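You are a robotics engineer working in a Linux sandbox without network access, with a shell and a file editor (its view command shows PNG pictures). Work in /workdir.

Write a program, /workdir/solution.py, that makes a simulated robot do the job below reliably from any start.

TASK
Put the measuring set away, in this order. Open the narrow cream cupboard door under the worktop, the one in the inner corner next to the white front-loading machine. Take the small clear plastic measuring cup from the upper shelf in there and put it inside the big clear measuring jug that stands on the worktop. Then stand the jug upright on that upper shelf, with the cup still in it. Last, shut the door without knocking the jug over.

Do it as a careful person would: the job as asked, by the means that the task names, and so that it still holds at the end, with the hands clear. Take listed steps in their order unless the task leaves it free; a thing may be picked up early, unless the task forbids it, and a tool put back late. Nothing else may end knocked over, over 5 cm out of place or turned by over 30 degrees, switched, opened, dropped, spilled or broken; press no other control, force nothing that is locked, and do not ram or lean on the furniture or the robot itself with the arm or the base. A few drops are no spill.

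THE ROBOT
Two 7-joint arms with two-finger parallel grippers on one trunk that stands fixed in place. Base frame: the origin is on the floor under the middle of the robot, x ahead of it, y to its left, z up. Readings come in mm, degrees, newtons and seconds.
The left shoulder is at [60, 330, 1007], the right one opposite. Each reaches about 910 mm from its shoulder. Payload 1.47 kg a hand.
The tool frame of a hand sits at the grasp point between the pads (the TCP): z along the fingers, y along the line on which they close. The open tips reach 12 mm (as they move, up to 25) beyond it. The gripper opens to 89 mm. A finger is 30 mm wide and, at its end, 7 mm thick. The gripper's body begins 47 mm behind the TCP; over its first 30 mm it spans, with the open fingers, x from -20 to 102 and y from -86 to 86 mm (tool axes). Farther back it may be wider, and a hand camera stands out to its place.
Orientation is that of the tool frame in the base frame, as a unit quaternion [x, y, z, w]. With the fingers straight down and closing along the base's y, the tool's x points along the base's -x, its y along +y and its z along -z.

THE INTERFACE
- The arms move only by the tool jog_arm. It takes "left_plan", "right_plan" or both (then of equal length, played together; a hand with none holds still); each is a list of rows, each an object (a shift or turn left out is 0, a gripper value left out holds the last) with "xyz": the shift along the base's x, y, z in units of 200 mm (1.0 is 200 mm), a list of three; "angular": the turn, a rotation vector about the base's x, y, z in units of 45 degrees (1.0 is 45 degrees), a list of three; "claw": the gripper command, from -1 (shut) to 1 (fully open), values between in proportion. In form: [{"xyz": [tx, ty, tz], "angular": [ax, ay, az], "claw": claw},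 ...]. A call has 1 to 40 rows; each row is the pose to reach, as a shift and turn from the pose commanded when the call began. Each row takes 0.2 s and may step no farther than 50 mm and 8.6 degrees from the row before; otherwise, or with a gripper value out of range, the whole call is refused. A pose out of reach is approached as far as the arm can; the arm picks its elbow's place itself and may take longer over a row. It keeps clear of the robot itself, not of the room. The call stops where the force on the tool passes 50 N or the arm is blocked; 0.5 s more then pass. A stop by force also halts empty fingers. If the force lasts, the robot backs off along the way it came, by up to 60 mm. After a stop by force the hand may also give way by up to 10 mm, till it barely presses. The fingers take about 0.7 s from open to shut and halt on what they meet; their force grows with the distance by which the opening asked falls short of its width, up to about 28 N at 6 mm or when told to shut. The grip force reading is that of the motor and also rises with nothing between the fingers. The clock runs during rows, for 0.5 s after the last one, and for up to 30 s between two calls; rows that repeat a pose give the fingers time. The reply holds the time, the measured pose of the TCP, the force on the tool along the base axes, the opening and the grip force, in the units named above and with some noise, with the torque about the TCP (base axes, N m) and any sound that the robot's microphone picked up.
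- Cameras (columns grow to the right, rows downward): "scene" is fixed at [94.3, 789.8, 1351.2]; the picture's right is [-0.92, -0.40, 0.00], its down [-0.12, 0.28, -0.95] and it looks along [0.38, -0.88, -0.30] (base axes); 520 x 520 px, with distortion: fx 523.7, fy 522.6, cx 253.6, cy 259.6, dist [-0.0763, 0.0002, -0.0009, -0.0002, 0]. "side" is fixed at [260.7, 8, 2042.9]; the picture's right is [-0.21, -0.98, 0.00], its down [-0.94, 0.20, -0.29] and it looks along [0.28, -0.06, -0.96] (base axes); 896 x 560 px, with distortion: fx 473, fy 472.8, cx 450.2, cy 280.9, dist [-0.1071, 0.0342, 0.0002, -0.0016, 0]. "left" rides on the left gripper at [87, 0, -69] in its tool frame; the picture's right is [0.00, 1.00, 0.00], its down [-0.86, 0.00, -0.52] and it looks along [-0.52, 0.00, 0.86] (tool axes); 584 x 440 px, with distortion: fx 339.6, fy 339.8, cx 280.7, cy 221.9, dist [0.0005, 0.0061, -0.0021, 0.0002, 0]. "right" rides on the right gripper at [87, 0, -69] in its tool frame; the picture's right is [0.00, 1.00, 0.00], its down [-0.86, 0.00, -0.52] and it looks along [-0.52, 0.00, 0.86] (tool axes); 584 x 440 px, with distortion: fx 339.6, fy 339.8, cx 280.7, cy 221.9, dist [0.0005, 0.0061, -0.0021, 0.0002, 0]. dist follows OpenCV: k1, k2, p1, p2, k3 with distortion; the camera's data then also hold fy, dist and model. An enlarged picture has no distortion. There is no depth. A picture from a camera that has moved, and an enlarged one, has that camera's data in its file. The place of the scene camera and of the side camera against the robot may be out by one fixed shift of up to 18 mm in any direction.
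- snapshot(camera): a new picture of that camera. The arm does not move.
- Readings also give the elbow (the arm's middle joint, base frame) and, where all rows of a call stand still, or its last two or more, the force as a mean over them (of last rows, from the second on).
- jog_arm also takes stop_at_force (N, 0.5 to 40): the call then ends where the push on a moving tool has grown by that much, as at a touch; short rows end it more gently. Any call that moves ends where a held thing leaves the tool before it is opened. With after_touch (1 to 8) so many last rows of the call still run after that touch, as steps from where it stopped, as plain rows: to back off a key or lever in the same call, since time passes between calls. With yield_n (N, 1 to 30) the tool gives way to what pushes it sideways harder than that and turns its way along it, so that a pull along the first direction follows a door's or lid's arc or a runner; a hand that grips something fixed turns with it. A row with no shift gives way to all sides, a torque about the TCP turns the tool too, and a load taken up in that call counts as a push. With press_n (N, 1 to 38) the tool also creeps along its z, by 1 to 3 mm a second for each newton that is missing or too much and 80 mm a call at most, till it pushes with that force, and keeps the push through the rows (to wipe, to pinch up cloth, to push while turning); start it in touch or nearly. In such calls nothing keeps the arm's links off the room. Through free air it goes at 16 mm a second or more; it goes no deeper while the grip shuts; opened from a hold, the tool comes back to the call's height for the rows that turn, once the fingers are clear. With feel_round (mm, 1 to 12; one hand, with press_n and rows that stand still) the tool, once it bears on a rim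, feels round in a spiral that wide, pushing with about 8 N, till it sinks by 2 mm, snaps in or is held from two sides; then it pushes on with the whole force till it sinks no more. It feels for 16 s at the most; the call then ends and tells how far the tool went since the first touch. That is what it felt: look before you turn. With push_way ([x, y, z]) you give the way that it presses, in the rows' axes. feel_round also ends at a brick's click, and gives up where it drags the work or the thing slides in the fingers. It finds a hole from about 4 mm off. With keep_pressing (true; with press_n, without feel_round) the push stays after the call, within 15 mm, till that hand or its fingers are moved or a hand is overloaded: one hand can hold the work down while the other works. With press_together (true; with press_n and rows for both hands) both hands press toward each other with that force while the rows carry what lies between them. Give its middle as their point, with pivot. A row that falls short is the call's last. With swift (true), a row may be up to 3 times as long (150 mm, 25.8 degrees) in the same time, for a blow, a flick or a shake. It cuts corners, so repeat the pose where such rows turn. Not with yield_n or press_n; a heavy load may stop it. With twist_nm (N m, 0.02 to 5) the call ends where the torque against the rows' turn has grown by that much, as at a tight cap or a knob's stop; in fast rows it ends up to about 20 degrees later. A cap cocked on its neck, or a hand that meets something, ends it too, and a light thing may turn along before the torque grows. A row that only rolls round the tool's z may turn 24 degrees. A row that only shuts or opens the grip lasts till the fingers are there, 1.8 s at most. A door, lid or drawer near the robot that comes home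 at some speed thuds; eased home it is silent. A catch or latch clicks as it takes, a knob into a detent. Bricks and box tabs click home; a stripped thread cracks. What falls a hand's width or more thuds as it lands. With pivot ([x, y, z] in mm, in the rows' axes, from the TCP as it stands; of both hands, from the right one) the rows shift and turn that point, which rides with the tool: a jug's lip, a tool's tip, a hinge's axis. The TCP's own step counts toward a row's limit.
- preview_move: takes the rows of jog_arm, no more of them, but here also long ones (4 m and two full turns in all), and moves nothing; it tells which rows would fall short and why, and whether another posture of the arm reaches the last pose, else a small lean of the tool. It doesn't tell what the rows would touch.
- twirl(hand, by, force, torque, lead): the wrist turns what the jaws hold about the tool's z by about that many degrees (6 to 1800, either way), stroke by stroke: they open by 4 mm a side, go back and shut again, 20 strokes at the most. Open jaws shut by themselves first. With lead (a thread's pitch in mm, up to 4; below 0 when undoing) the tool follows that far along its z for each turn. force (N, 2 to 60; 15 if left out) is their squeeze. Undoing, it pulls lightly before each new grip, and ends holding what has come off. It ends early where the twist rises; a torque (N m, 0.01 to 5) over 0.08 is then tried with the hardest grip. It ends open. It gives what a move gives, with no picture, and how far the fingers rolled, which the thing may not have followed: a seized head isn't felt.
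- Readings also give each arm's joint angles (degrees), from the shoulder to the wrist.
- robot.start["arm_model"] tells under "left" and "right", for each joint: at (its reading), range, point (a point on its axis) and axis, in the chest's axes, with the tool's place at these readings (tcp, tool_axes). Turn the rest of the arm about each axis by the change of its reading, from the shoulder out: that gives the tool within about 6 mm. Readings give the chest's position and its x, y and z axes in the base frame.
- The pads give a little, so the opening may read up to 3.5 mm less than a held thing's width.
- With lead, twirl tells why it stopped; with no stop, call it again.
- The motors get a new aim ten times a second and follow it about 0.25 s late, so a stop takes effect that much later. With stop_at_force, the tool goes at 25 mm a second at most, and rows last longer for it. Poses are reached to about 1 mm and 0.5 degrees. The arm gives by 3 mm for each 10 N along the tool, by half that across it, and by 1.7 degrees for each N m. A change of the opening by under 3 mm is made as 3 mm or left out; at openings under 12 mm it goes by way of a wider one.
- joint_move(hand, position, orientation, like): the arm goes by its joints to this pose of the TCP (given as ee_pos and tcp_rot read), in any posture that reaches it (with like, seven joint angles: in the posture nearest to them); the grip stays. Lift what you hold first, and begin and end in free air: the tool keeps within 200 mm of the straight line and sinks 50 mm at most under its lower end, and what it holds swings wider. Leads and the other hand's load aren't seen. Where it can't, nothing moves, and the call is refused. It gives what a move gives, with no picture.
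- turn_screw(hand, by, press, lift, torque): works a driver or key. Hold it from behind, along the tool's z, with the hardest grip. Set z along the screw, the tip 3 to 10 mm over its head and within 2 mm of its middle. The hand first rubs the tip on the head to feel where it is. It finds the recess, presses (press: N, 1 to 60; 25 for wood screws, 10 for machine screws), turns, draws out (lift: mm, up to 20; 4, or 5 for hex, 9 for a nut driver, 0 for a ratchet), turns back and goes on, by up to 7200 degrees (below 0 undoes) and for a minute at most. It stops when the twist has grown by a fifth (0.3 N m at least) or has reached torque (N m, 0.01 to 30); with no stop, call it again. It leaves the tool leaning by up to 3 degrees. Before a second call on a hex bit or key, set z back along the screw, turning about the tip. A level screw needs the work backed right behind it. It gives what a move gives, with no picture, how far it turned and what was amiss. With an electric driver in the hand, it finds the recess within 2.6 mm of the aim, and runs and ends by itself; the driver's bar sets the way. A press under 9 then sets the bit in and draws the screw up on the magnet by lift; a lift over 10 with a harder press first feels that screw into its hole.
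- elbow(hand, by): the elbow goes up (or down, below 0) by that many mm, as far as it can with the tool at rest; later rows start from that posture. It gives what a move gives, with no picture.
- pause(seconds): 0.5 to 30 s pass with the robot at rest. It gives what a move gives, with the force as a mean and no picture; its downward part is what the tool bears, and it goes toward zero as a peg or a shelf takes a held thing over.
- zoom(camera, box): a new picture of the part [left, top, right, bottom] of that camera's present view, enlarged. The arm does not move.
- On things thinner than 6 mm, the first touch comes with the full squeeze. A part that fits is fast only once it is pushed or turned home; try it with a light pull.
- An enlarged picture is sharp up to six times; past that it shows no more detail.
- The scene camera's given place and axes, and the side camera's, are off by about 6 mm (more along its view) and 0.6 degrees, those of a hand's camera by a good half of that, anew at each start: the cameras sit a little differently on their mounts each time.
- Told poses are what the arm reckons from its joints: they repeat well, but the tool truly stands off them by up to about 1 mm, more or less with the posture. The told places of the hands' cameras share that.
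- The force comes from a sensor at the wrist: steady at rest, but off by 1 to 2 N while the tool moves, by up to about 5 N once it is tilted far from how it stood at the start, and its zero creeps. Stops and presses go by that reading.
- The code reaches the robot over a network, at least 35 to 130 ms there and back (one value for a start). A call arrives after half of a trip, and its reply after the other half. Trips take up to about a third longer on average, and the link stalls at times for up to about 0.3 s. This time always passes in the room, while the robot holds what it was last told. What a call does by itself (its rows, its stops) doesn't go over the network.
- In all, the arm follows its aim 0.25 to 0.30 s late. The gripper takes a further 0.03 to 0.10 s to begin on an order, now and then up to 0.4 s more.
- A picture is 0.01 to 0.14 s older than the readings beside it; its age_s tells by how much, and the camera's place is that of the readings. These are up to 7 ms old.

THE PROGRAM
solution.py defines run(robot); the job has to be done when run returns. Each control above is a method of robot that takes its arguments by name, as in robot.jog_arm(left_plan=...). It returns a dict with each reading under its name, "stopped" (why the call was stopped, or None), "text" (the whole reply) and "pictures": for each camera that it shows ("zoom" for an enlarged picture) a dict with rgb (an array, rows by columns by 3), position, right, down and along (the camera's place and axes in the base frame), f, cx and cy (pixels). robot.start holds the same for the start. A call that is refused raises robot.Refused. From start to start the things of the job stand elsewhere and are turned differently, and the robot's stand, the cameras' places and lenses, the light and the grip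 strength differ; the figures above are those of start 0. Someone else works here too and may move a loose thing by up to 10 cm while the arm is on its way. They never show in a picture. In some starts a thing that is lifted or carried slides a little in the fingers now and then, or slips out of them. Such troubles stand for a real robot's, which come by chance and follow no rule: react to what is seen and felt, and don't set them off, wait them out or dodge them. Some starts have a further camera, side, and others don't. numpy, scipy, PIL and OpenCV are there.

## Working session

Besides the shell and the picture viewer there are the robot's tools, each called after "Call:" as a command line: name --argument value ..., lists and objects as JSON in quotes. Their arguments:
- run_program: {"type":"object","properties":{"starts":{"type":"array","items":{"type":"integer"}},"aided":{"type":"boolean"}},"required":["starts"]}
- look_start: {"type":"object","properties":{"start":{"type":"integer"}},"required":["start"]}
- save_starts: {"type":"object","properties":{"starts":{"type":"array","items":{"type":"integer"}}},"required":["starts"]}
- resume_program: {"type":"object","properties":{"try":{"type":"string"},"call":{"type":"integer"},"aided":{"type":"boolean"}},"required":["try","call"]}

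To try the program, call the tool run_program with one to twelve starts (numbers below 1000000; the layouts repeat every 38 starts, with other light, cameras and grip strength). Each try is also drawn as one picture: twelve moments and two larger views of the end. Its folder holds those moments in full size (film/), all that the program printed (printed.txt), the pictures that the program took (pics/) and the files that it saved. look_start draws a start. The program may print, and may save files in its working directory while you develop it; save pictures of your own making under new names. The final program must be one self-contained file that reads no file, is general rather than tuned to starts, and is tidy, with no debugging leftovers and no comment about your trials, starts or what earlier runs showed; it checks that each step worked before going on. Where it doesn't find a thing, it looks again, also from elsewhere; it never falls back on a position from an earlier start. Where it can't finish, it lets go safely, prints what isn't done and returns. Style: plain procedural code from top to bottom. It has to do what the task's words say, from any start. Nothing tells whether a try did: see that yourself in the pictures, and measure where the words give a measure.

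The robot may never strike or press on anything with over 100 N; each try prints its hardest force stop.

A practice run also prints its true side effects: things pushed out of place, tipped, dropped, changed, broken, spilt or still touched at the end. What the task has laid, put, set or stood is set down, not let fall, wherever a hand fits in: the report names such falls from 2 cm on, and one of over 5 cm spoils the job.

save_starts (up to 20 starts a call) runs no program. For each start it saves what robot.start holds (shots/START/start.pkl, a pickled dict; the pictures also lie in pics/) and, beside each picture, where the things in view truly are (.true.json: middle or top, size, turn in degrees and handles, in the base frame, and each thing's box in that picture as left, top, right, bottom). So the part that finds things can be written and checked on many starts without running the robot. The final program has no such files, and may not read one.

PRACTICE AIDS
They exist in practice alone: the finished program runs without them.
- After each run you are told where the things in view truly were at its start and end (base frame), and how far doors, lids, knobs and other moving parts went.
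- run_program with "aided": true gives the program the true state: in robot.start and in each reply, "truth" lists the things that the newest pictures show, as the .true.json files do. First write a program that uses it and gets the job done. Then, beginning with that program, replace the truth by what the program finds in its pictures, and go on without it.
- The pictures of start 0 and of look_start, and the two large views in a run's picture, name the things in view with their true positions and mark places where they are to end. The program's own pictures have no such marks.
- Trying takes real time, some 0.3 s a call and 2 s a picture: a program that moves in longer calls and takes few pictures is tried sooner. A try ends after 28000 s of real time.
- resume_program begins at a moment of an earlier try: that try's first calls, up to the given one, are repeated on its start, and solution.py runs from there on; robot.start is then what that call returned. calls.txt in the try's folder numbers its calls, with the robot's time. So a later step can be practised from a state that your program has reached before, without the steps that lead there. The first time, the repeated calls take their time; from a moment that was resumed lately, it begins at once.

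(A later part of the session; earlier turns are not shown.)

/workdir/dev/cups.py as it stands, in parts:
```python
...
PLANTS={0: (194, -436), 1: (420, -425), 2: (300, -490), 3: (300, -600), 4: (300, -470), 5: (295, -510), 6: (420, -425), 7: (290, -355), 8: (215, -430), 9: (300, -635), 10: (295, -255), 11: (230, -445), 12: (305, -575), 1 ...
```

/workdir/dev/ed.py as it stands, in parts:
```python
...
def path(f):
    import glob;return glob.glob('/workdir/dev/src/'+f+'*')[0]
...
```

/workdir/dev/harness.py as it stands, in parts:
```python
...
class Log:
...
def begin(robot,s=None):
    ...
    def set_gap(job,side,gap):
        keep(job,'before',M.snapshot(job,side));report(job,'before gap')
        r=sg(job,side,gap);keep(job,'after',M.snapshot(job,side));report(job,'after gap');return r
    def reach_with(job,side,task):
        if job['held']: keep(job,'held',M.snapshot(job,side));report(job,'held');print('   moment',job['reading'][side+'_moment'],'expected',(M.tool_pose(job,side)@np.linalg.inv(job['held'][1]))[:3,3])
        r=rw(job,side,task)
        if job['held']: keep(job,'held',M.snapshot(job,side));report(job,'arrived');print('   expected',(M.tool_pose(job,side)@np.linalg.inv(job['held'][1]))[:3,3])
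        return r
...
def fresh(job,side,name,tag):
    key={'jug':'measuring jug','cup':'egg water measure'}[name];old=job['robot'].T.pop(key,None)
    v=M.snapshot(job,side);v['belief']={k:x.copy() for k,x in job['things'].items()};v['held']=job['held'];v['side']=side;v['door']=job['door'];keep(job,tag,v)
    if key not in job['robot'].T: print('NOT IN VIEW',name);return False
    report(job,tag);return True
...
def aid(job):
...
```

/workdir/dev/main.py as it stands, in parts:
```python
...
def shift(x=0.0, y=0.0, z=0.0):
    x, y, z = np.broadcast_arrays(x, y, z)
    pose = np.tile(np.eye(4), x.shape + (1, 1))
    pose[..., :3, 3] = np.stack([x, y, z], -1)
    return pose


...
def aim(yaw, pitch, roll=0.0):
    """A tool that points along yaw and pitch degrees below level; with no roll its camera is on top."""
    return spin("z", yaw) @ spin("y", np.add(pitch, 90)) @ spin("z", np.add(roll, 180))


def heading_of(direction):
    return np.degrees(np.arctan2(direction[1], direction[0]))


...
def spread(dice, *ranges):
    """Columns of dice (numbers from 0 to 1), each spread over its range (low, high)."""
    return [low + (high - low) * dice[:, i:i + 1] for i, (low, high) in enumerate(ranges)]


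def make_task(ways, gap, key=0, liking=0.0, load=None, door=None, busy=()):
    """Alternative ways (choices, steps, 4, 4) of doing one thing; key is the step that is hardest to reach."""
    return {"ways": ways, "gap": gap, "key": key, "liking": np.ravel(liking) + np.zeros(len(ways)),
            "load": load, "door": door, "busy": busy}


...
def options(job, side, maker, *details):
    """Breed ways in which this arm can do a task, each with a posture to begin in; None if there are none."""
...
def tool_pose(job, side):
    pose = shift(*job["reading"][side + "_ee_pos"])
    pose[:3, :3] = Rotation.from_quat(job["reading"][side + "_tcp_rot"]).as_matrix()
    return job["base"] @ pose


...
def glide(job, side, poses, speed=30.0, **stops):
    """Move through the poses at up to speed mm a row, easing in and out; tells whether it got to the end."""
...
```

Call:
run_program --starts '[4,15,22,1]' --aided true

```text
start 4: the program ran to its end; ended at 191 s after 79 calls; force stops 0; side effects: measuring jug tipped; egg measure is still touched; measuring jug is still touched; picture: runs/020_start4/film.png
truly, at the start (base frame, mm): corner cupboard door middle [604.0, -120.0, 530.0], turned to 0.0 degrees (shut 0.0, open 72.0); measuring jug middle [642.0, -237.0, 1008.0], turned -163.0 degrees
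truly, at the end (base frame, mm): corner cupboard door middle [559.0, 84.0, 530.0], turned to 69.6 degrees (shut 0.0, open 72.0); egg water measure middle [689.0, -165.0, 1134.0], turned -173.0 degrees; measuring jug middle [662.0, -200.0, 1153.0], turned -94.0 degrees; potted thyme middle [601.0, -527.0, 1046.0], turned -135.0 degrees
truly, parts that move: corner cupboard door turns from 0 (shut) to 72 (open) degrees: 0 at the start, 0 to 69.6 on the way, 69.6 at the end; tumble dryer start button slides from 0 (shut) to 2 (open) mm: -0 at the start, -0 to -0 on the way, -0 at the end; tumble dryer power button slides from 0 (shut) to 2 (open) mm: -0 at the start, -0 to -0 on the way, -0 at the end; tumble dryer programme dial turns from 0 (shut) to 300 (open) degrees: -0 at the start, -0 to -0 on the way, -0 at the end; tumble dryer door turns from 0 (shut) to 100 (open) degrees: 0 at the start, 0 to 0 on the way, 0 at the end; dishwasher door turns from 0 (shut) to 88 (open) degrees: -0 at the start, -0 to -0 on the way, -0 at the end

start 15: the program ran to its end; ended at 331 s after 155 calls; force stops 0; side effects: measuring jug tipped; egg measure is still touched; measuring jug is still touched; picture: runs/020_start15/film.png
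truly, at the start (base frame, mm): corner cupboard door middle [604.0, -120.0, 530.0], turned to 0.0 degrees (shut 0.0, open 72.0); measuring jug middle [654.0, -150.0, 1008.0], turned 162.0 degrees
truly, at the end (base frame, mm): corner cupboard door middle [560.0, 85.0, 530.0], turned to 69.7 degrees (shut 0.0, open 72.0); egg water measure middle [478.0, -449.0, 1133.0], turned -164.0 degrees; measuring jug middle [490.0, -490.0, 1150.0], turned -43.0 degrees; potted thyme middle [715.0, -414.0, 1046.0], turned -135.0 degrees
truly, parts that move: corner cupboard door turns from 0 (shut) to 72 (open) degrees: 0 at the start, 0 to 69.7 on the way, 69.7 at the end; tumble dryer start button slides from 0 (shut) to 2 (open) mm: -0 at the start, -0 to -0 on the way, -0 at the end; tumble dryer power button slides from 0 (shut) to 2 (open) mm: -0 at the start, -0 to -0 on the way, -0 at the end; tumble dryer programme dial turns from 0 (shut) to 300 (open) degrees: -0 at the start, -0 to -0 on the way, -0 at the end; washing machine start button slides from 0 (shut) to 2 (open) mm: -0 at the start, -0 to -0 on the way, -0 at the end; dishwasher door turns from 0 (shut) to 88 (open) degrees: -0 at the start, -0 to -0 on the way, -0 at the end; tumble dryer door turns from 0 (shut) to 100 (open) degrees: 0 at the start, 0 to 0 on the way, 0 at the end

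start 22: the program ran to its end; ended at 156 s after 65 calls; force stops 0; side effects: none; picture: runs/020_start22/film.png
truly, at the start (base frame, mm): corner cupboard door middle [675.0, -261.0, 530.0], turned to 0.0 degrees (shut 0.0, open 72.0); measuring jug middle [610.0, -421.0, 1008.0], turned 144.0 degrees
truly, at the end (base frame, mm): corner cupboard door middle [630.0, -59.0, 530.0], turned to 69.0 degrees (shut 0.0, open 72.0); egg water measure middle [436.0, -639.0, 956.0], turned -48.0 degrees; measuring jug middle [610.0, -421.0, 1008.0], turned 144.0 degrees; potted thyme middle [778.0, -563.0, 1046.0], turned -135.0 degrees
truly, parts that move: corner cupboard door turns from 0 (shut) to 72 (open) degrees: 0 at the start, 0 to 69 on the way, 69 at the end; tumble dryer start button slides from 0 (shut) to 2 (open) mm: -0 at the start, -0 to -0 on the way, -0 at the end; tumble dryer power button slides from 0 (shut) to 2 (open) mm: -0 at the start, -0 to -0 on the way, -0 at the end; tumble dryer programme dial turns from 0 (shut) to 300 (open) degrees: -0 at the start, -0 to -0 on the way, -0 at the end; tumble dryer door turns from 0 (shut) to 100 (open) degrees: 0 at the start, 0 to 0 on the way, 0 at the end; dishwasher door turns from 0 (shut) to 88 (open) degrees: -0 at the start, -0 to -0 on the way, -0 at the end

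start 1: the program ran to its end; ended at 161 s after 69 calls; force stops 0; side effects: measuring jug tipped; egg measure is still touched; measuring jug is still touched; picture: runs/020_start1/film.png
truly, at the start (base frame, mm): corner cupboard door middle [604.0, -190.0, 530.0], turned to 0.0 degrees (shut 0.0, open 72.0); measuring jug middle [652.0, -425.0, 1008.0], turned 160.0 degrees
truly, at the end (base frame, mm): corner cupboard door middle [561.0, 17.0, 530.0], turned to 70.6 degrees (shut 0.0, open 72.0); egg water measure middle [668.0, -484.0, 1132.0], turned -142.0 degrees; measuring jug middle [626.0, -496.0, 1148.0], turned -132.0 degrees; potted thyme middle [721.0, -664.0, 1046.0], turned -135.0 degrees
truly, parts that move: corner cupboard door turns from 0 (shut) to 72 (open) degrees: 0 at the start, 0 to 70.6 on the way, 70.6 at the end; tumble dryer start button slides from 0 (shut) to 2 (open) mm: -0 at the start, -0 to -0 on the way, -0 at the end; tumble dryer power button slides from 0 (shut) to 2 (open) mm: -0 at the start, -0 to -0 on the way, -0 at the end; tumble dryer programme dial turns from 0 (shut) to 300 (open) degrees: -0 at the start, -0 to -0 on the way, -0 at the end; tumble dryer door turns from 0 (shut) to 100 (open) degrees: 0 at the start, 0 to 0 on the way, 0 at the end; dishwasher door turns from 0 (shut) to 88 (open) degrees: -0 at the start, -0 to -0 on the way, -0 at the end
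```

```bash
cd /workdir/dev; cat > lg.sh <<'E'
#!/bin/bash
grep -v "snapshot\|\] zoom\|\] elbow\|^ *$" /workdir/runs/$1/printed.txt | sed "s/jog_arm {'right_plan': //; s/jog_arm {'left_plan': /L/; s/'stop_at_force'/f/; s/  */ /g" | cut -c1-${W:-150}
E
chmod +x lg.sh; ./lg.sh 020_start4 | tail -24; echo; ./lg.sh 020_start22 | tail -22
```

```text
 [59] 1} t 132.5 p [ 261.5 -715.2 1080.6] F [-0.1 -0.1 -0.3] gap 10.3 
 [60] 4} t 134.2 p [ 265. -743.4 1090.1] F [ 0.1 0.1 -0.2] gap 10.3 
 route right 327 ([38, 30], 1328) 1.3
 [61] 25} t 141.2 p [-131.7 -349.3 1196.4] F [ 0.4 -0.3 -0.3] gap 10.3 
 [63] 27} t 148.7 p [ 125.9 -222.7 1192.6] F [-0.4 0.1 -0.7] gap 10.3 
TRUE jugnear jug [ 123.2 -227.3 936. ] yaw -118 tilt 0 | cup [ 135.1 -197.3 1114. ] yaw 45 tilt 15
TRUE heldcup jug [ 123.2 -227.3 936. ] yaw -118 tilt 0 | cup [ 135.1 -197.3 1114. ] yaw 45 tilt 15
 expected [ 139. -187.2 1120.9]
 [67] 7} t 152.3 p [ 125.4 -222.7 1089.3] F [-0. -0.3 0. ] gap 10.3 
 [68] 16, f: 2.5} t 156.4 p [ 125.6 -221.7 1019.6] F [0. 0.1 0.8] gap 10.3 STOP stopped in row 16 (right hand): the force on the tool changed by as mu
 [69] 1} t 162.0 p [ 125.7 -221.8 1019.6] F [ 0.4 -0.1 0. ] gap 10.6 
 [70] 11} t 164.8 p [ 126.1 -223.1 1191.1] F [-0.1 -0.1 -1.8] gap 10.6 
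TRUE cupnear jug [ 124. -225.2 1080. ] yaw -118 tilt 15 | cup [ 135.1 -197.3 1113. ] yaw 45 tilt 15
EVENT moved cup 173
shelf ['27', '27']
 route right 1464 ([50, 62, 22, 22, 33, 33, 36, 39, 35, 35, 39, 31], 2410) 3.4
 route right 9 ([43, 55], 1185) 0.6
 [72] 1} t 179.4 p [ 125.8 -222.7 1191.5] F [-0.3 0. -1.8] gap 10.6 
 [73] 12} t 182.5 p [ 77.4 -311.1 1402.3] F [ 0. 0.1 -1.3] gap 10.6 
 [75] 15} t 187.8 p [ 83.4 -190.8 1158.1] F [ 0. 0.1 -2. ] gap 10.6 
 [78] 1} t 190.9 p [ 83.2 -190.1 1157.5] F [-0.2 0.2 -2. ] gap 10.6 
TRUE jugnear jug [ 96.4 -188.1 1061. ] yaw -54 tilt 59 | cup [ 99. -155.6 1093. ] yaw 45 tilt 59
EVENT tipped jug
RESULT KEYERROR 'tipped'

TRUE heldcup jug [ 88.1 -339.2 936. ] yaw -170 tilt 0 | cup [ 112.4 -559.3 1013. ] yaw 45 tilt 2
 expected [ 111.5 -559.2 1011.6]
 [49] 3} t 131.8 p [ 109.3 -558.3 1041. ] F [ 0.5 -1.3 0. ] gap 43.9 
 [50] 12, f: 2.5} t 134.9 p [ 109.1 -558.3 989.4] F [ 0.3 -1.6 0.9] gap 43.9 STOP stopped in row 12 (right hand): the force on the tool changed by as 
 [51] 1} t 136.0 p [ 109.1 -558.3 989.4] F [ 0.4 -1.8 0.3] gap 65.6 
 [52] 6} t 137.9 p [ 109.4 -559. 1066.6] F [ 0.3 -1.1 0.3] gap 65.6 
TRUE cupnear jug [ 88.1 -339.2 936. ] yaw -170 tilt 0 | cup [ 111.7 -558.6 936. ] yaw 45 tilt 0
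 [54] 4} t 140.1 p [ 111.3 -564.7 1096.9] F [ 0.6 -1. 0.1] gap 65.6 
 route right 575 ([41], 564) 0.2
 [55] 1} t 141.5 p [ 111.3 -564.7 1096.8] F [ 0.6 -0.8 0. ] gap 25.5 
 [56] 12} t 144.6 p [ 107.8 -575.8 1080. ] F [ 0.4 -0.2 -0.4] gap 25.5 
 [58] 1} t 146.9 p [ 108.8 -576.2 1081.6] F [ 0.5 -0.4 -0.6] gap 25.5 
TRUE cupnear jug [ 88.1 -339.2 936. ] yaw -170 tilt 0 | cup [ 111.7 -558.6 936. ] yaw 45 tilt 0
 [60] 1} t 147.9 p [ 108. -575.1 1080.4] F [ 0.3 -0.4 -0.4] gap 25.5 
 [61] 5, f: 4} t 151.2 p [ 108.6 -576.6 1015.2] F [ 0.4 -0.4 -0.1] gap 25.5 
 [62] 1} t 152.7 p [ 108.7 -576.4 1015.3] F [ 0.6 -0.1 0.2] gap 10.5 
 [63] 7} t 154.3 p [ 108. -575.3 1074.2] F [ 0.3 -0.3 -0.1] gap 0.0 STOP stopped in row 6 (right hand): the held thing left the tool; the commanded po
 [64] 2} t 155.5 p [ 107.8 -575.4 1080.6] F [ 0.4 -0.2 -0.5] gap 0.0 
EVENT slipped cup
TRUE slipped jug [ 88.1 -339.2 936. ] yaw -170 tilt 0 | cup [ 105.4 -618.7 924. ] yaw 45 tilt 85
EVENT lost cup
RESULT False
```

```bash
cd /workdir/dev; grep -h "heldcup" ../runs/020_start{1,15}/printed.txt | cut -c1-140; ./lg.sh 016_start4 | grep -A4 "\] 2[0-9], f: 3" | tail -6; cat > ../solution.py <<'E'
import sys;sys.path.insert(0,'/workdir/dev')
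from harness import *
from cups import *
def run(robot):
    job=begin(robot,22);s=22;side='right';job['worker']=side;job['door']=70;job['parked']={'left'}
    job['things'].update(plant=M.shift(*PLANTS[s],936),cup=M.shift(111.7,-558.6,936))
    aid(job)
    X=M.tool_pose(job,side);yaw=M.heading_of(X[:,0]);G=M.shift(113,-557,936+75+8)@M.aim(yaw,90)
    M.set_gap(job,side,0);M.glide(job,side,M.shift(z=60)@G);M.glide(job,side,G,stop_at_force=4)
    for g in (14,18,22,26):
        M.set_gap(job,side,g);print('force',job['reading']['right_finger_force']);fresh(job,side,'cup','in')
    M.glide(job,side,M.shift(z=70)@G,12);fresh(job,side,'cup','in')
    job['held']='cup',np.linalg.inv(M.shift(113,-557,936))@G;del job['things']['cup']
    def task(job,dice):
        yaw,=M.spread(dice,(-200,200))
        return M.make_task(job['things']['jug']@M.shift(z=145+np.array([115,65,15,-35]))@M.aim(yaw,90),20,3,-32*np.abs(np.cos(np.radians(yaw))),busy=('jug',))
    way=M.reach_with(job,side,M.options(job,side,task));fresh(job,side,'cup','in');print('rel yaw',M.heading_of((np.linalg.inv(job['things']['jug'])@way[0])[:,0]))
    M.glide(job,side,way,20);M.glide(job,side,M.shift(z=-30)@way[-1],3,stop_at_force=2);fresh(job,side,'cup','in')
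    M.set_gap(job,side,0);fresh(job,side,'cup','in');M.glide(job,side,way[0],20);fresh(job,side,'cup','in')
    print(' '*3000)
E
```

```text
TRUE heldcup jug [ 219.1 -309.4  936. ] yaw -155 tilt 0 | cup [  40.3 -262.3 1013. ] yaw 45 tilt 0
TRUE heldcup jug [ 219.1 -309.4  936. ] yaw -155 tilt 0 | cup [ 252.4 -297.7 1110. ] yaw 45 tilt 17
TRUE heldcup jug [ 222.9 -530.5  936. ] yaw -64 tilt 0 | cup [  51.6 -294.9 1010. ] yaw 45 tilt 0
TRUE heldcup jug [ 222.9 -530.5  936. ] yaw -64 tilt 0 | cup [ 210.7 -511.9 1105. ] yaw 45 tilt 4
 [88] 29, f: 3} t 180.4 p [ 123. -227.1 1044.6] F [0. 0.3 1.1] gap 44.5 STOP stopped in row 29 (right hand): the force on the tool changed by as much 
TRUE before gap jug [ 122.4 -228. 936. ] yaw -117 tilt 0 | cup [ 121.6 -226.3 970. ] yaw 45 tilt 1
 [90] 1} t 181.7 p [ 122.9 -226.6 1046.7] F [0. 1.6 2.9] gap 52.8 
TRUE after gap jug [ 122.5 -228. 936. ] yaw -118 tilt 0 | cup [ 121.6 -226.3 940. ] yaw 45 tilt 0
 [92] 10} t 184.4 p [ 123.4 -227.8 1193.5] F [-0.2 0.4 -0.1] gap 54.0 
```

Call:
resume_program --try "020_start22" --call 58 --aided true

```text
start 22: the program crashed; ended at 160 s after 14 calls; force stops 0; side effects: egg measure is still touched; picture: runs/021_start22/film.png
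truly, at the start (base frame, mm): corner cupboard door middle [675.0, -261.0, 530.0], turned to 0.0 degrees (shut 0.0, open 72.0); measuring jug middle [610.0, -421.0, 1008.0], turned 144.0 degrees
truly, at the end (base frame, mm): corner cupboard door middle [630.0, -59.0, 530.0], turned to 69.0 degrees (shut 0.0, open 72.0); egg water measure middle [483.0, -601.0, 1045.0], turned -25.0 degrees; measuring jug middle [610.0, -421.0, 1008.0], turned 144.0 degrees; potted thyme middle [778.0, -563.0, 1046.0], turned -135.0 degrees
truly, parts that move: corner cupboard door turns from 0 (shut) to 72 (open) degrees: 0 at the start, 0 to 69 on the way, 69 at the end; tumble dryer start button slides from 0 (shut) to 2 (open) mm: -0 at the start, -0 to -0 on the way, -0 at the end; tumble dryer power button slides from 0 (shut) to 2 (open) mm: -0 at the start, -0 to -0 on the way, -0 at the end; tumble dryer programme dial turns from 0 (shut) to 300 (open) degrees: -0 at the start, -0 to -0 on the way, -0 at the end; tumble dryer door turns from 0 (shut) to 100 (open) degrees: 0 at the start, 0 to 0 on the way, 0 at the end; dishwasher door turns from 0 (shut) to 88 (open) degrees: -0 at the start, -0 to -0 on the way, -0 at the end
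layout 22 {'jug': array([  88.1, -339.2])}
  [1] jog_arm {'right_plan': 1} t 148.3 p [ 108.6 -575.9 1081.6] F [ 0.3 -0.4 -0.3] gap 0.0  
  [2] jog_arm {'right_plan': 3} t 149.8 p [ 112.7 -556.6 1078.7] F [ 0.6 -0.6 -0.3] gap 0.0  
  [3] jog_arm {'right_plan': 5, 'stop_at_force': 4} t 152.9 p [ 112.9 -557.2 1018.7] F [ 0.6 -0.4 -0.2] gap 0.0  
  [4] jog_arm {'right_plan': 1} t 153.9 p [ 112.9 -557.2 1019. ] F [ 0.8 -0.5  0.2] gap 13.3  
force 0.1
  [5] snapshot {'camera': 'right'}
TRUE in jug [  88.1 -339.2  936. ] yaw -170 tilt 0 | cup [ 112.4 -557.9  936. ] yaw 45 tilt 2
  [6] jog_arm {'right_plan': 1} t 155.1 p [ 112.9 -557.2 1019. ] F [ 0.6 -0.5 -0.2] gap 17.7  
force 0.1
  [7] snapshot {'camera': 'right'}
TRUE in jug [  88.1 -339.2  936. ] yaw -170 tilt 0 | cup [ 111.7 -558.6  936. ] yaw 45 tilt 1
  [8] jog_arm {'right_plan': 1} t 156.3 p [ 112.9 -557.1 1018.9] F [ 0.8 -0.6 -0.4] gap 21.1  
force 0.0
  [9] snapshot {'camera': 'right'}
TRUE in jug [  88.1 -339.2  936. ] yaw -170 tilt 0 | cup [ 113.1 -558.6  936. ] yaw 45 tilt 1
  [10] jog_arm {'right_plan': 1} t 157.4 p [ 112.9 -557.2 1018.8] F [ 0.8 -0.5 -0.4] gap 26.5  
force 0.0
  [11] snapshot {'camera': 'right'}
TRUE in jug [  88.1 -339.2  936. ] yaw -170 tilt 0 | cup [ 111.7 -558.6  936. ] yaw 45 tilt 1
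  [12] jog_arm {'right_plan': 7} t 159.6 p [ 113.1 -557.3 1089.2] F [ 0.4 -0.6 -0.2] gap 26.5  
  [13] snapshot {'camera': 'right'}
TRUE in jug [  88.1 -339.2  936. ] yaw -170 tilt 0 | cup [ 111.7 -558.6 1006. ] yaw 45 tilt 2
  [14] snapshot {'camera': 'right'}
TRUE in jug [  88.1 -339.2  936. ] yaw -170 tilt 0 | cup [ 111.7 -558.6 1006. ] yaw 45 tilt 2
Traceback (most recent call last):
  File "solution.py", line 17, in run
    way=M.reach_with(job,side,M.options(job,side,task));fresh(job,side,'cup','in');print('rel yaw',M.heading_of((np.linalg.inv(job['things']['jug'])@way[0])[:,0]))
                                                                                                                                                     ~~~^^^
TypeError: 'NoneType' object is not subscriptable
```

```bash
cd /workdir/dev; ./lg.sh $(ls ../runs | tail -1)
```

```text
layout 22 {'jug': array([ 88.1, -339.2])}
 [1] 1} t 148.3 p [ 108.6 -575.9 1081.6] F [ 0.3 -0.4 -0.3] gap 0.0 
 [2] 3} t 149.8 p [ 112.7 -556.6 1078.7] F [ 0.6 -0.6 -0.3] gap 0.0 
 [3] 5, f: 4} t 152.9 p [ 112.9 -557.2 1018.7] F [ 0.6 -0.4 -0.2] gap 0.0 
 [4] 1} t 153.9 p [ 112.9 -557.2 1019. ] F [ 0.8 -0.5 0.2] gap 13.3 
force 0.1
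TRUE in jug [ 88.1 -339.2 936. ] yaw -170 tilt 0 | cup [ 112.4 -557.9 936. ] yaw 45 tilt 2
 [6] 1} t 155.1 p [ 112.9 -557.2 1019. ] F [ 0.6 -0.5 -0.2] gap 17.7 
force 0.1
TRUE in jug [ 88.1 -339.2 936. ] yaw -170 tilt 0 | cup [ 111.7 -558.6 936. ] yaw 45 tilt 1
 [8] 1} t 156.3 p [ 112.9 -557.1 1018.9] F [ 0.8 -0.6 -0.4] gap 21.1 
force 0.0
TRUE in jug [ 88.1 -339.2 936. ] yaw -170 tilt 0 | cup [ 113.1 -558.6 936. ] yaw 45 tilt 1
 [10] 1} t 157.4 p [ 112.9 -557.2 1018.8] F [ 0.8 -0.5 -0.4] gap 26.5 
force 0.0
TRUE in jug [ 88.1 -339.2 936. ] yaw -170 tilt 0 | cup [ 111.7 -558.6 936. ] yaw 45 tilt 1
 [12] 7} t 159.6 p [ 113.1 -557.3 1089.2] F [ 0.4 -0.6 -0.2] gap 26.5 
TRUE in jug [ 88.1 -339.2 936. ] yaw -170 tilt 0 | cup [ 111.7 -558.6 1006. ] yaw 45 tilt 2
TRUE in jug [ 88.1 -339.2 936. ] yaw -170 tilt 0 | cup [ 111.7 -558.6 1006. ] yaw 45 tilt 2
Traceback (most recent call last):
 File "solution.py", line 17, in run
 way=M.reach_with(job,side,M.options(job,side,task));fresh(job,side,'cup','in');print('rel yaw',M.heading_of((np.linalg.inv(job['things']['jug'])@way[
 ~~~^^^
TypeError: 'NoneType' object is not subscriptable
```

```bash
cd /workdir/dev; ls; wc -l src/*.py; cat src/10_head.py
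```

```text
__pycache__
all6.sh
base.py
build.sh
core0.py
cups.py
data.py
diag.py
ed.py
env.py
fake0.py
harness.py
kin.py
kin0.py
lg.sh
m1.png
m2.png
main.py
mont.py
ov.py
probe.py
s_handle.py
show.py
sim.py
src
summ.py
t1.py
t10.py
t11.py
t2.py
t3.py
t4.py
t5.py
t6.py
t7.py
t8.py
t9.py
vis.py
  240 src/10_head.py
  296 src/20_plan.py
  167 src/30_move.py
   66 src/40_see.py
   96 src/50_door.py
  102 src/60_ways.py
  222 src/70_steps.py
 1189 total
"""Put the measuring set away: open the corner cupboard, put the small cup into the jug,
stand the jug on the upper shelf and shut the door.

Lengths are in mm, angles in degrees, poses are 4x4 matrices. All work is done in the room frame,
which is found from the pictures: its origin is on the floor under the door's hinge, x points into
the cupboard, y to the left (toward the white machine) and z up.
"""
import cv2
import numpy as np
from scipy import ndimage, optimize, spatial
from scipy.sparse import csgraph
from scipy.spatial.transform import Rotation

SIDES = ("left", "right")

# The furniture.
WORKTOP, WORKTOP_UNDERSIDE, SHELF = 936.0, 896.0, 533.0
WORKTOP_CORNER = np.array([-22.0, 42.0])
DOOR_WIDTH, DOOR_THICKNESS, DOOR_TOP = 368.0, 18.0, 892.0
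AJAR, DOOR_WIDEST = 22.0, 70.0
KNOB, KNOB_WIDTH = np.array([-24.0, -331.0, 852.0]), 33.0
FURNITURE = [
    ((-22, -1095, 896), (690, 700, 936)),       # worktop over the cupboard
    ((-2500, 42, 0), (0, 700, 945)),            # worktop over the machines
    ((-1300, -15, 0), (0, 700, 860)),           # machines with their controls
    ((-1300, -55, 220), (-100, 700, 720)),      # their doors
    ((-2500, 320, 1380), (300, 700, 2400)),     # wall cupboards
    ((-2500, 400, 0), (700, 900, 2400)),        # wall and what stands along it
    ((-2, -1070, 0), (600, -369, 900)),         # next cupboard
    ((-42, -830, 832), (0, -770, 872)),         # its knob
    ((19, -400, 0), (600, -351, 900)),          # right wall of the corner cupboard
    ((19, -18, 0), (600, 700, 900)),            # left wall
    ((19, -400, 875), (600, 0, 900)),           # top rail
    ((63, -400, 0), (600, 0, 533)),             # upper shelf
]
DOOR = [((0, -DOOR_WIDTH, 170), (DOOR_THICKNESS, 0, DOOR_TOP)), ((-38, -348, 835), (0, -314, 869))]

# The loose things, in frames at the middle of their feet; the jug's x points to its handle.
CUP_HEIGHT, CUP_FOOT, CUP_RIM, CUP_TAPER = 75.0, 17.5, 22.5, 3.8
JUG_HEIGHT, JUG_FOOT, JUG_RIM, JUG_FLOOR, JUG_TAPER = 145.0, 48.5, 60.0, 4.0, 4.5
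HANDLE = np.array([[59, 131], [80, 131], [91, 125], [96, 111], [93, 24]], float)      # its middle line (x, z)
POSTS = {"cup": [(0, 24, 75)], "jug": [(0, 62, 145), (-45, 28, 145), (85, 18, 135)], "plant": [(0, 110, 230)]}
LOADS = {"cup": [(0, 0, 14, 23), (0, 0, 40, 22), (0, 0, 64, 25)],
         "jug": [(0, 0, 28, 57), (0, 0, 80, 56), (0, 0, 132, 61), (-50, 0, 135, 24), (86, 0, 120, 18), (93, 0, 34, 12)]}
CUP_GAP, JUG_GAP, PINCH_GAP = 66.0, 40.0, 26.0

# The robot: boxes in the base frame, rows of balls (link, from, to, radius) on the upright arm,
# measured from its shoulder, and balls (x, y, z, radius) in the tool frame.
TRUNK = [((-145, -480, 675), (172, 480, 740)), ((-90, -90, 0), (90, 90, 700)),
         ((-140, -30, 700), (-80, 30, 1600)), ((-150, -100, 1520), (0, 100, 1635))]
ARM = [(0, (0, 0, -110), (0, 0, 0), 48), (0, (0, 50, 0), (0, 50, 0), 50),
       (1, (0, 75, 0), (0, 75, 100), 50), (1, (0, 38, 145), (0, 38, 145), 48), (1, (0, 0, 125), (0, 0, 200), 47),
       (2, (25, 10, 245), (52, 20, 293), 47), (2, (52, -25, 293), (52, -25, 293), 47),
       (3, (52, -65, 293), (0, -55, 375), 45), (3, (-10, -25, 415), (-10, -25, 415), 43),
       (3, (-25, 0, 405), (-25, 0, 500), 42),
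       (4, (-25, -20, 535), (-25, -52, 595), 36),
       (5, (-25, -45, 635), (-25, 25, 635), 41), (5, (-62, 10, 655), (-62, 10, 655), 42),
       (5, (-101, 0, 625), (-101, 0, 720), 41)]
HAND = [(0, 14, -130, 40), (0, -14, -130, 40), (0, 24, -98, 33), (0, -24, -98, 33), (0, 32, -68, 24),
        (0, -32, -68, 24), (0, 0, -68, 24), (-36, 0, -108, 27), (94, 0, -81, 22), (62, 0, -105, 14)]
ARM_BALLS = np.array([(link, *centre, radius) for link, a, b, radius in ARM
                      for centre in np.linspace(a, b, 1 + int(np.ceil(np.linalg.norm(np.subtract(a, b)) / radius)))])
CAMERA = np.array([[0, -0.856, -0.517, 87], [1, 0, 0, 0], [0, -0.517, 0.856, -69], [0, 0, 0, 1]])
WIDE_OPEN = 89.0
STRIDES = np.array([4, 4, 3, 3, 1.5, 1.5, 0.7])     # mm that the arm sweeps for a degree of each joint
SPACING = np.array([3, 4, 2, 3, 2, 4, 2])           # how much each joint counts in telling postures apart

# Margins of a planned motion: the least that is accepted, and what counts as ample.
LEAST, AMPLE = 10.0, 30.0
LEAD_IN = 7     # steps of a way that lead from the cupboard's mouth to the work inside


# ---------------------------------------------------------------- poses

def shift(x=0.0, y=0.0, z=0.0):
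    x, y, z = np.broadcast_arrays(x, y, z)
    pose = np.tile(np.eye(4), x.shape + (1, 1))
    pose[..., :3, 3] = np.stack([x, y, z], -1)
    return pose


def spin(axis, degrees):
    i, j = {"x": (1, 2), "y": (2, 0), "z": (0, 1)}[axis]
    angle = np.radians(degrees)
    pose = np.tile(np.eye(4), np.shape(angle) + (1, 1))
    pose[..., i, i] = pose[..., j, j] = np.cos(angle)
    pose[..., j, i] = np.sin(angle)
    pose[..., i, j] = -np.sin(angle)
    return pose


def aim(yaw, pitch, roll=0.0):
    """A tool that points along yaw and pitch degrees below level; with no roll its camera is on top."""
    return spin("z", yaw) @ spin("y", np.add(pitch, 90)) @ spin("z", np.add(roll, 180))


def heading_of(direction):
    return np.degrees(np.arctan2(direction[1], direction[0]))


def apply(pose, points):
    return points @ np.swapaxes(pose[..., :3, :3], -1, -2) + pose[..., None, :3, 3]


def difference(a, b):
    """The shift and the rotation vector that lead from pose a to pose b."""
    turn = b[..., :3, :3] @ np.swapaxes(a[..., :3, :3], -1, -2)
    vector = Rotation.from_matrix(turn.reshape(-1, 3, 3)).as_rotvec(degrees=True)
    return b[..., :3, 3] - a[..., :3, 3], vector.reshape(turn.shape[:-1])


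def between(a, b, step=25.0, turn_step=5.0):
    """Poses on the straight way from a (left out) to b."""
    move, turn = difference(a, b)
    count = max(1, int(np.ceil(max(np.linalg.norm(move) / step, np.linalg.norm(turn) / turn_step))))
    part = np.arange(1, count + 1)[:, None] / count
    poses = shift(*(a[:3, 3] + part * move).T)
    poses[:, :3, :3] = Rotation.from_rotvec(part * turn, degrees=True).as_matrix() @ a[:3, :3]
    return poses


# ---------------------------------------------------------------- kinematics

def upright_arm(start, side):
    """The arm's joint axes and tool pose in the base frame with all joints at zero."""
    model = start["arm_model"][side]
    points = np.array(model["point"]) + start["chest position"]
    axes = np.array(model["axis"]) / np.linalg.norm(model["axis"], axis=1)[:, None]
    tool = shift(*np.add(model["tcp"], start["chest position"]))
    tool[:3, :3] = Rotation.from_matrix(np.transpose(model["tool_axes"])).as_matrix()
    for i in range(7):
        back = np.eye(4)
        back[:3, :3] = Rotation.from_rotvec(-axes[i] * model["at"][i], degrees=True).as_matrix()
        back = shift(*points[i]) @ back @ shift(*-points[i])
        points[i:], axes[i:], tool = apply(back, points[i:]), axes[i:] @ back[:3, :3].T, back @ tool
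    return {"points": points, "axes": axes, "tool": tool, "balls": ARM_BALLS[:, 1:4] + points[0],
            "range": np.transpose(model["range"])}


def set_room(job, room):
    """Take the room frame's pose in the base frame, and express both arms in the room frame."""
    base = np.linalg.inv(room)
    job["room"], job["base"], job["arms"] = room, base, {}
    for side in SIDES:
        arm = upright_arm(job["start"], side)
        job["arms"][side] = {"points": apply(base, arm["points"]), "axes": arm["axes"] @ base[:3, :3].T,
                             "tool": base @ arm["tool"], "balls": apply(base, arm["balls"]), "range": arm["range"]}


def link_frames(arm, joints):
    """For many postures at once: each link's turn, and where its joint's point has gone."""
    sines, cosines = np.sin(np.radians(joints)), np.cos(np.radians(joints))
    turn = np.tile(np.eye(3), (len(joints), 1))
    point = np.tile(arm["points"][0], len(joints))
    turns, points = [], []
    for i, (x, y, z) in enumerate(arm["axes"]):
        point = point + turn @ (arm["points"][i] - arm["points"][max(i - 1, 0)])
        cross = np.array([[0, -z, y], [z, 0, -x], [-y, x, 0]])
        once = turn @ cross
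        turn = turn + sines[:, i].repeat(3)[:, None] * once + (1 - cosines[:, i]).repeat(3)[:, None] * (once @ cross)
        turns.append(turn)
        points.append(point)
    return turns, points


def forward(arm, joints):
    """Tool poses and Jacobians (lengths in units of 300 mm) of many postures."""
    turns, points = link_frames(arm, joints)
    pose = shift(*(points[6] + turns[6] @ (arm["tool"][:3, 3] - arm["points"][6])).reshape(-1, 3).T)
    pose[:, :3, :3] = (turns[6] @ arm["tool"][:3, :3]).reshape(-1, 3, 3)
    axes = np.stack([turn @ axis for turn, axis in zip(turns, arm["axes"])], -1).reshape(-1, 3, 7)
    levers = (pose[:, :3, 3:] - np.stack(points, -1).reshape(-1, 3, 7)) / 300
    return pose, np.concatenate([np.cross(axes, levers, axis=1), axes], 1)


def least_motion(jacobian, error, damping=1e-4):
    """The smallest joint motion that takes up the error, and how far the posture is from a singular one."""
    transposed = np.swapaxes(jacobian, 1, 2)
    inverse = np.linalg.inv(jacobian @ transposed + np.reshape(damping, (-1, 1, 1)) * np.eye(6))
    return np.degrees(transposed @ (inverse @ error[..., None]))[..., 0], np.einsum("nii->n", inverse) ** -0.5


def solve(arm, joints, poses):
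    """Postures that reach the poses, searched from the given ones, and by how much each misses."""
    for _ in range(22):
        reached, jacobian = forward(arm, joints)
        move, turn = difference(reached, poses)
        error = np.hstack([move / 300, np.radians(turn)])
        size = np.linalg.norm(error, axis=1)
        change = least_motion(jacobian, error, 1e-4 + 0.02 * size ** 2)[0]
        change *= 35 / np.maximum(35, np.abs(change).max(1, keepdims=True))
        joints = np.clip(joints + change, arm["range"][0] + 6, arm["range"][1] - 6)
    return joints, size


def follow(arm, joints, ways):
    """The postures that jog_arm goes through along ways of tool poses, and their distance from singular."""
    joints = np.broadcast_to(joints, (len(ways), 7))
    postures, eases = [], []
    for poses in np.swapaxes(ways, 0, 1):
        for _ in range(2):
            reached, jacobian = forward(arm, joints)
            turn = poses[:, :3, :3] @ np.swapaxes(reached[:, :3, :3], 1, 2)
            turn = (turn - np.swapaxes(turn, 1, 2))[:, [2, 0, 1], [1, 2, 0]] / 2
            error = np.hstack([(poses[:, :3, 3] - reached[:, :3, 3]) / 300, turn])
            change, ease = least_motion(jacobian, error)
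            joints = joints + change.clip(-25, 25)
        postures.append(joints)
        eases.append(ease - np.maximum(np.linalg.norm(error, axis=1) - 0.05, 0))
    return np.stack(postures, 1), np.stack(eases, 1)


def elbow_height(arm, joints):
    return link_frames(arm, joints)[1][3][2::3]


def raising(arm, joints):
    """The joint motion, one degree long, that raises the elbow and leaves the tool at rest."""
    free = np.linalg.svd(forward(arm, joints)[1])[2][:, -1]
    return free * np.sign(elbow_height(arm, joints + free) - elbow_height(arm, joints))[:, None]


def swing(arm, joints, wanted):
    """The postures gone through as the elbow swings toward the wanted ones; it can't pass its highest or lowest place."""
    poses = forward(arm, joints)[0][:, None]
    postures, eases = [], []
    for left in range(5, 0, -1):
        free = raising(arm, joints)
        ahead = joints + free * (((wanted - joints) * free).sum(1, keepdims=True) / left).clip(-25, 25)
        posture, ease = follow(arm, ahead, poses)
        onward = raising(arm, posture[:, 0])
        before, after = (elbow_height(arm, at + way) - elbow_height(arm, at - way)
                         for at, way in ((joints, free), (posture[:, 0], onward)))
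        steep = (before > 0.1) & (after > np.minimum(before, 0.5)) & ((free * onward).sum(1) > 0)
        joints = np.where(steep[:, None], posture[:, 0], joints)
        postures.append(joints)
        eases.append(ease[:, 0])
    return np.stack(postures, 1), np.stack(eases, 1)
```

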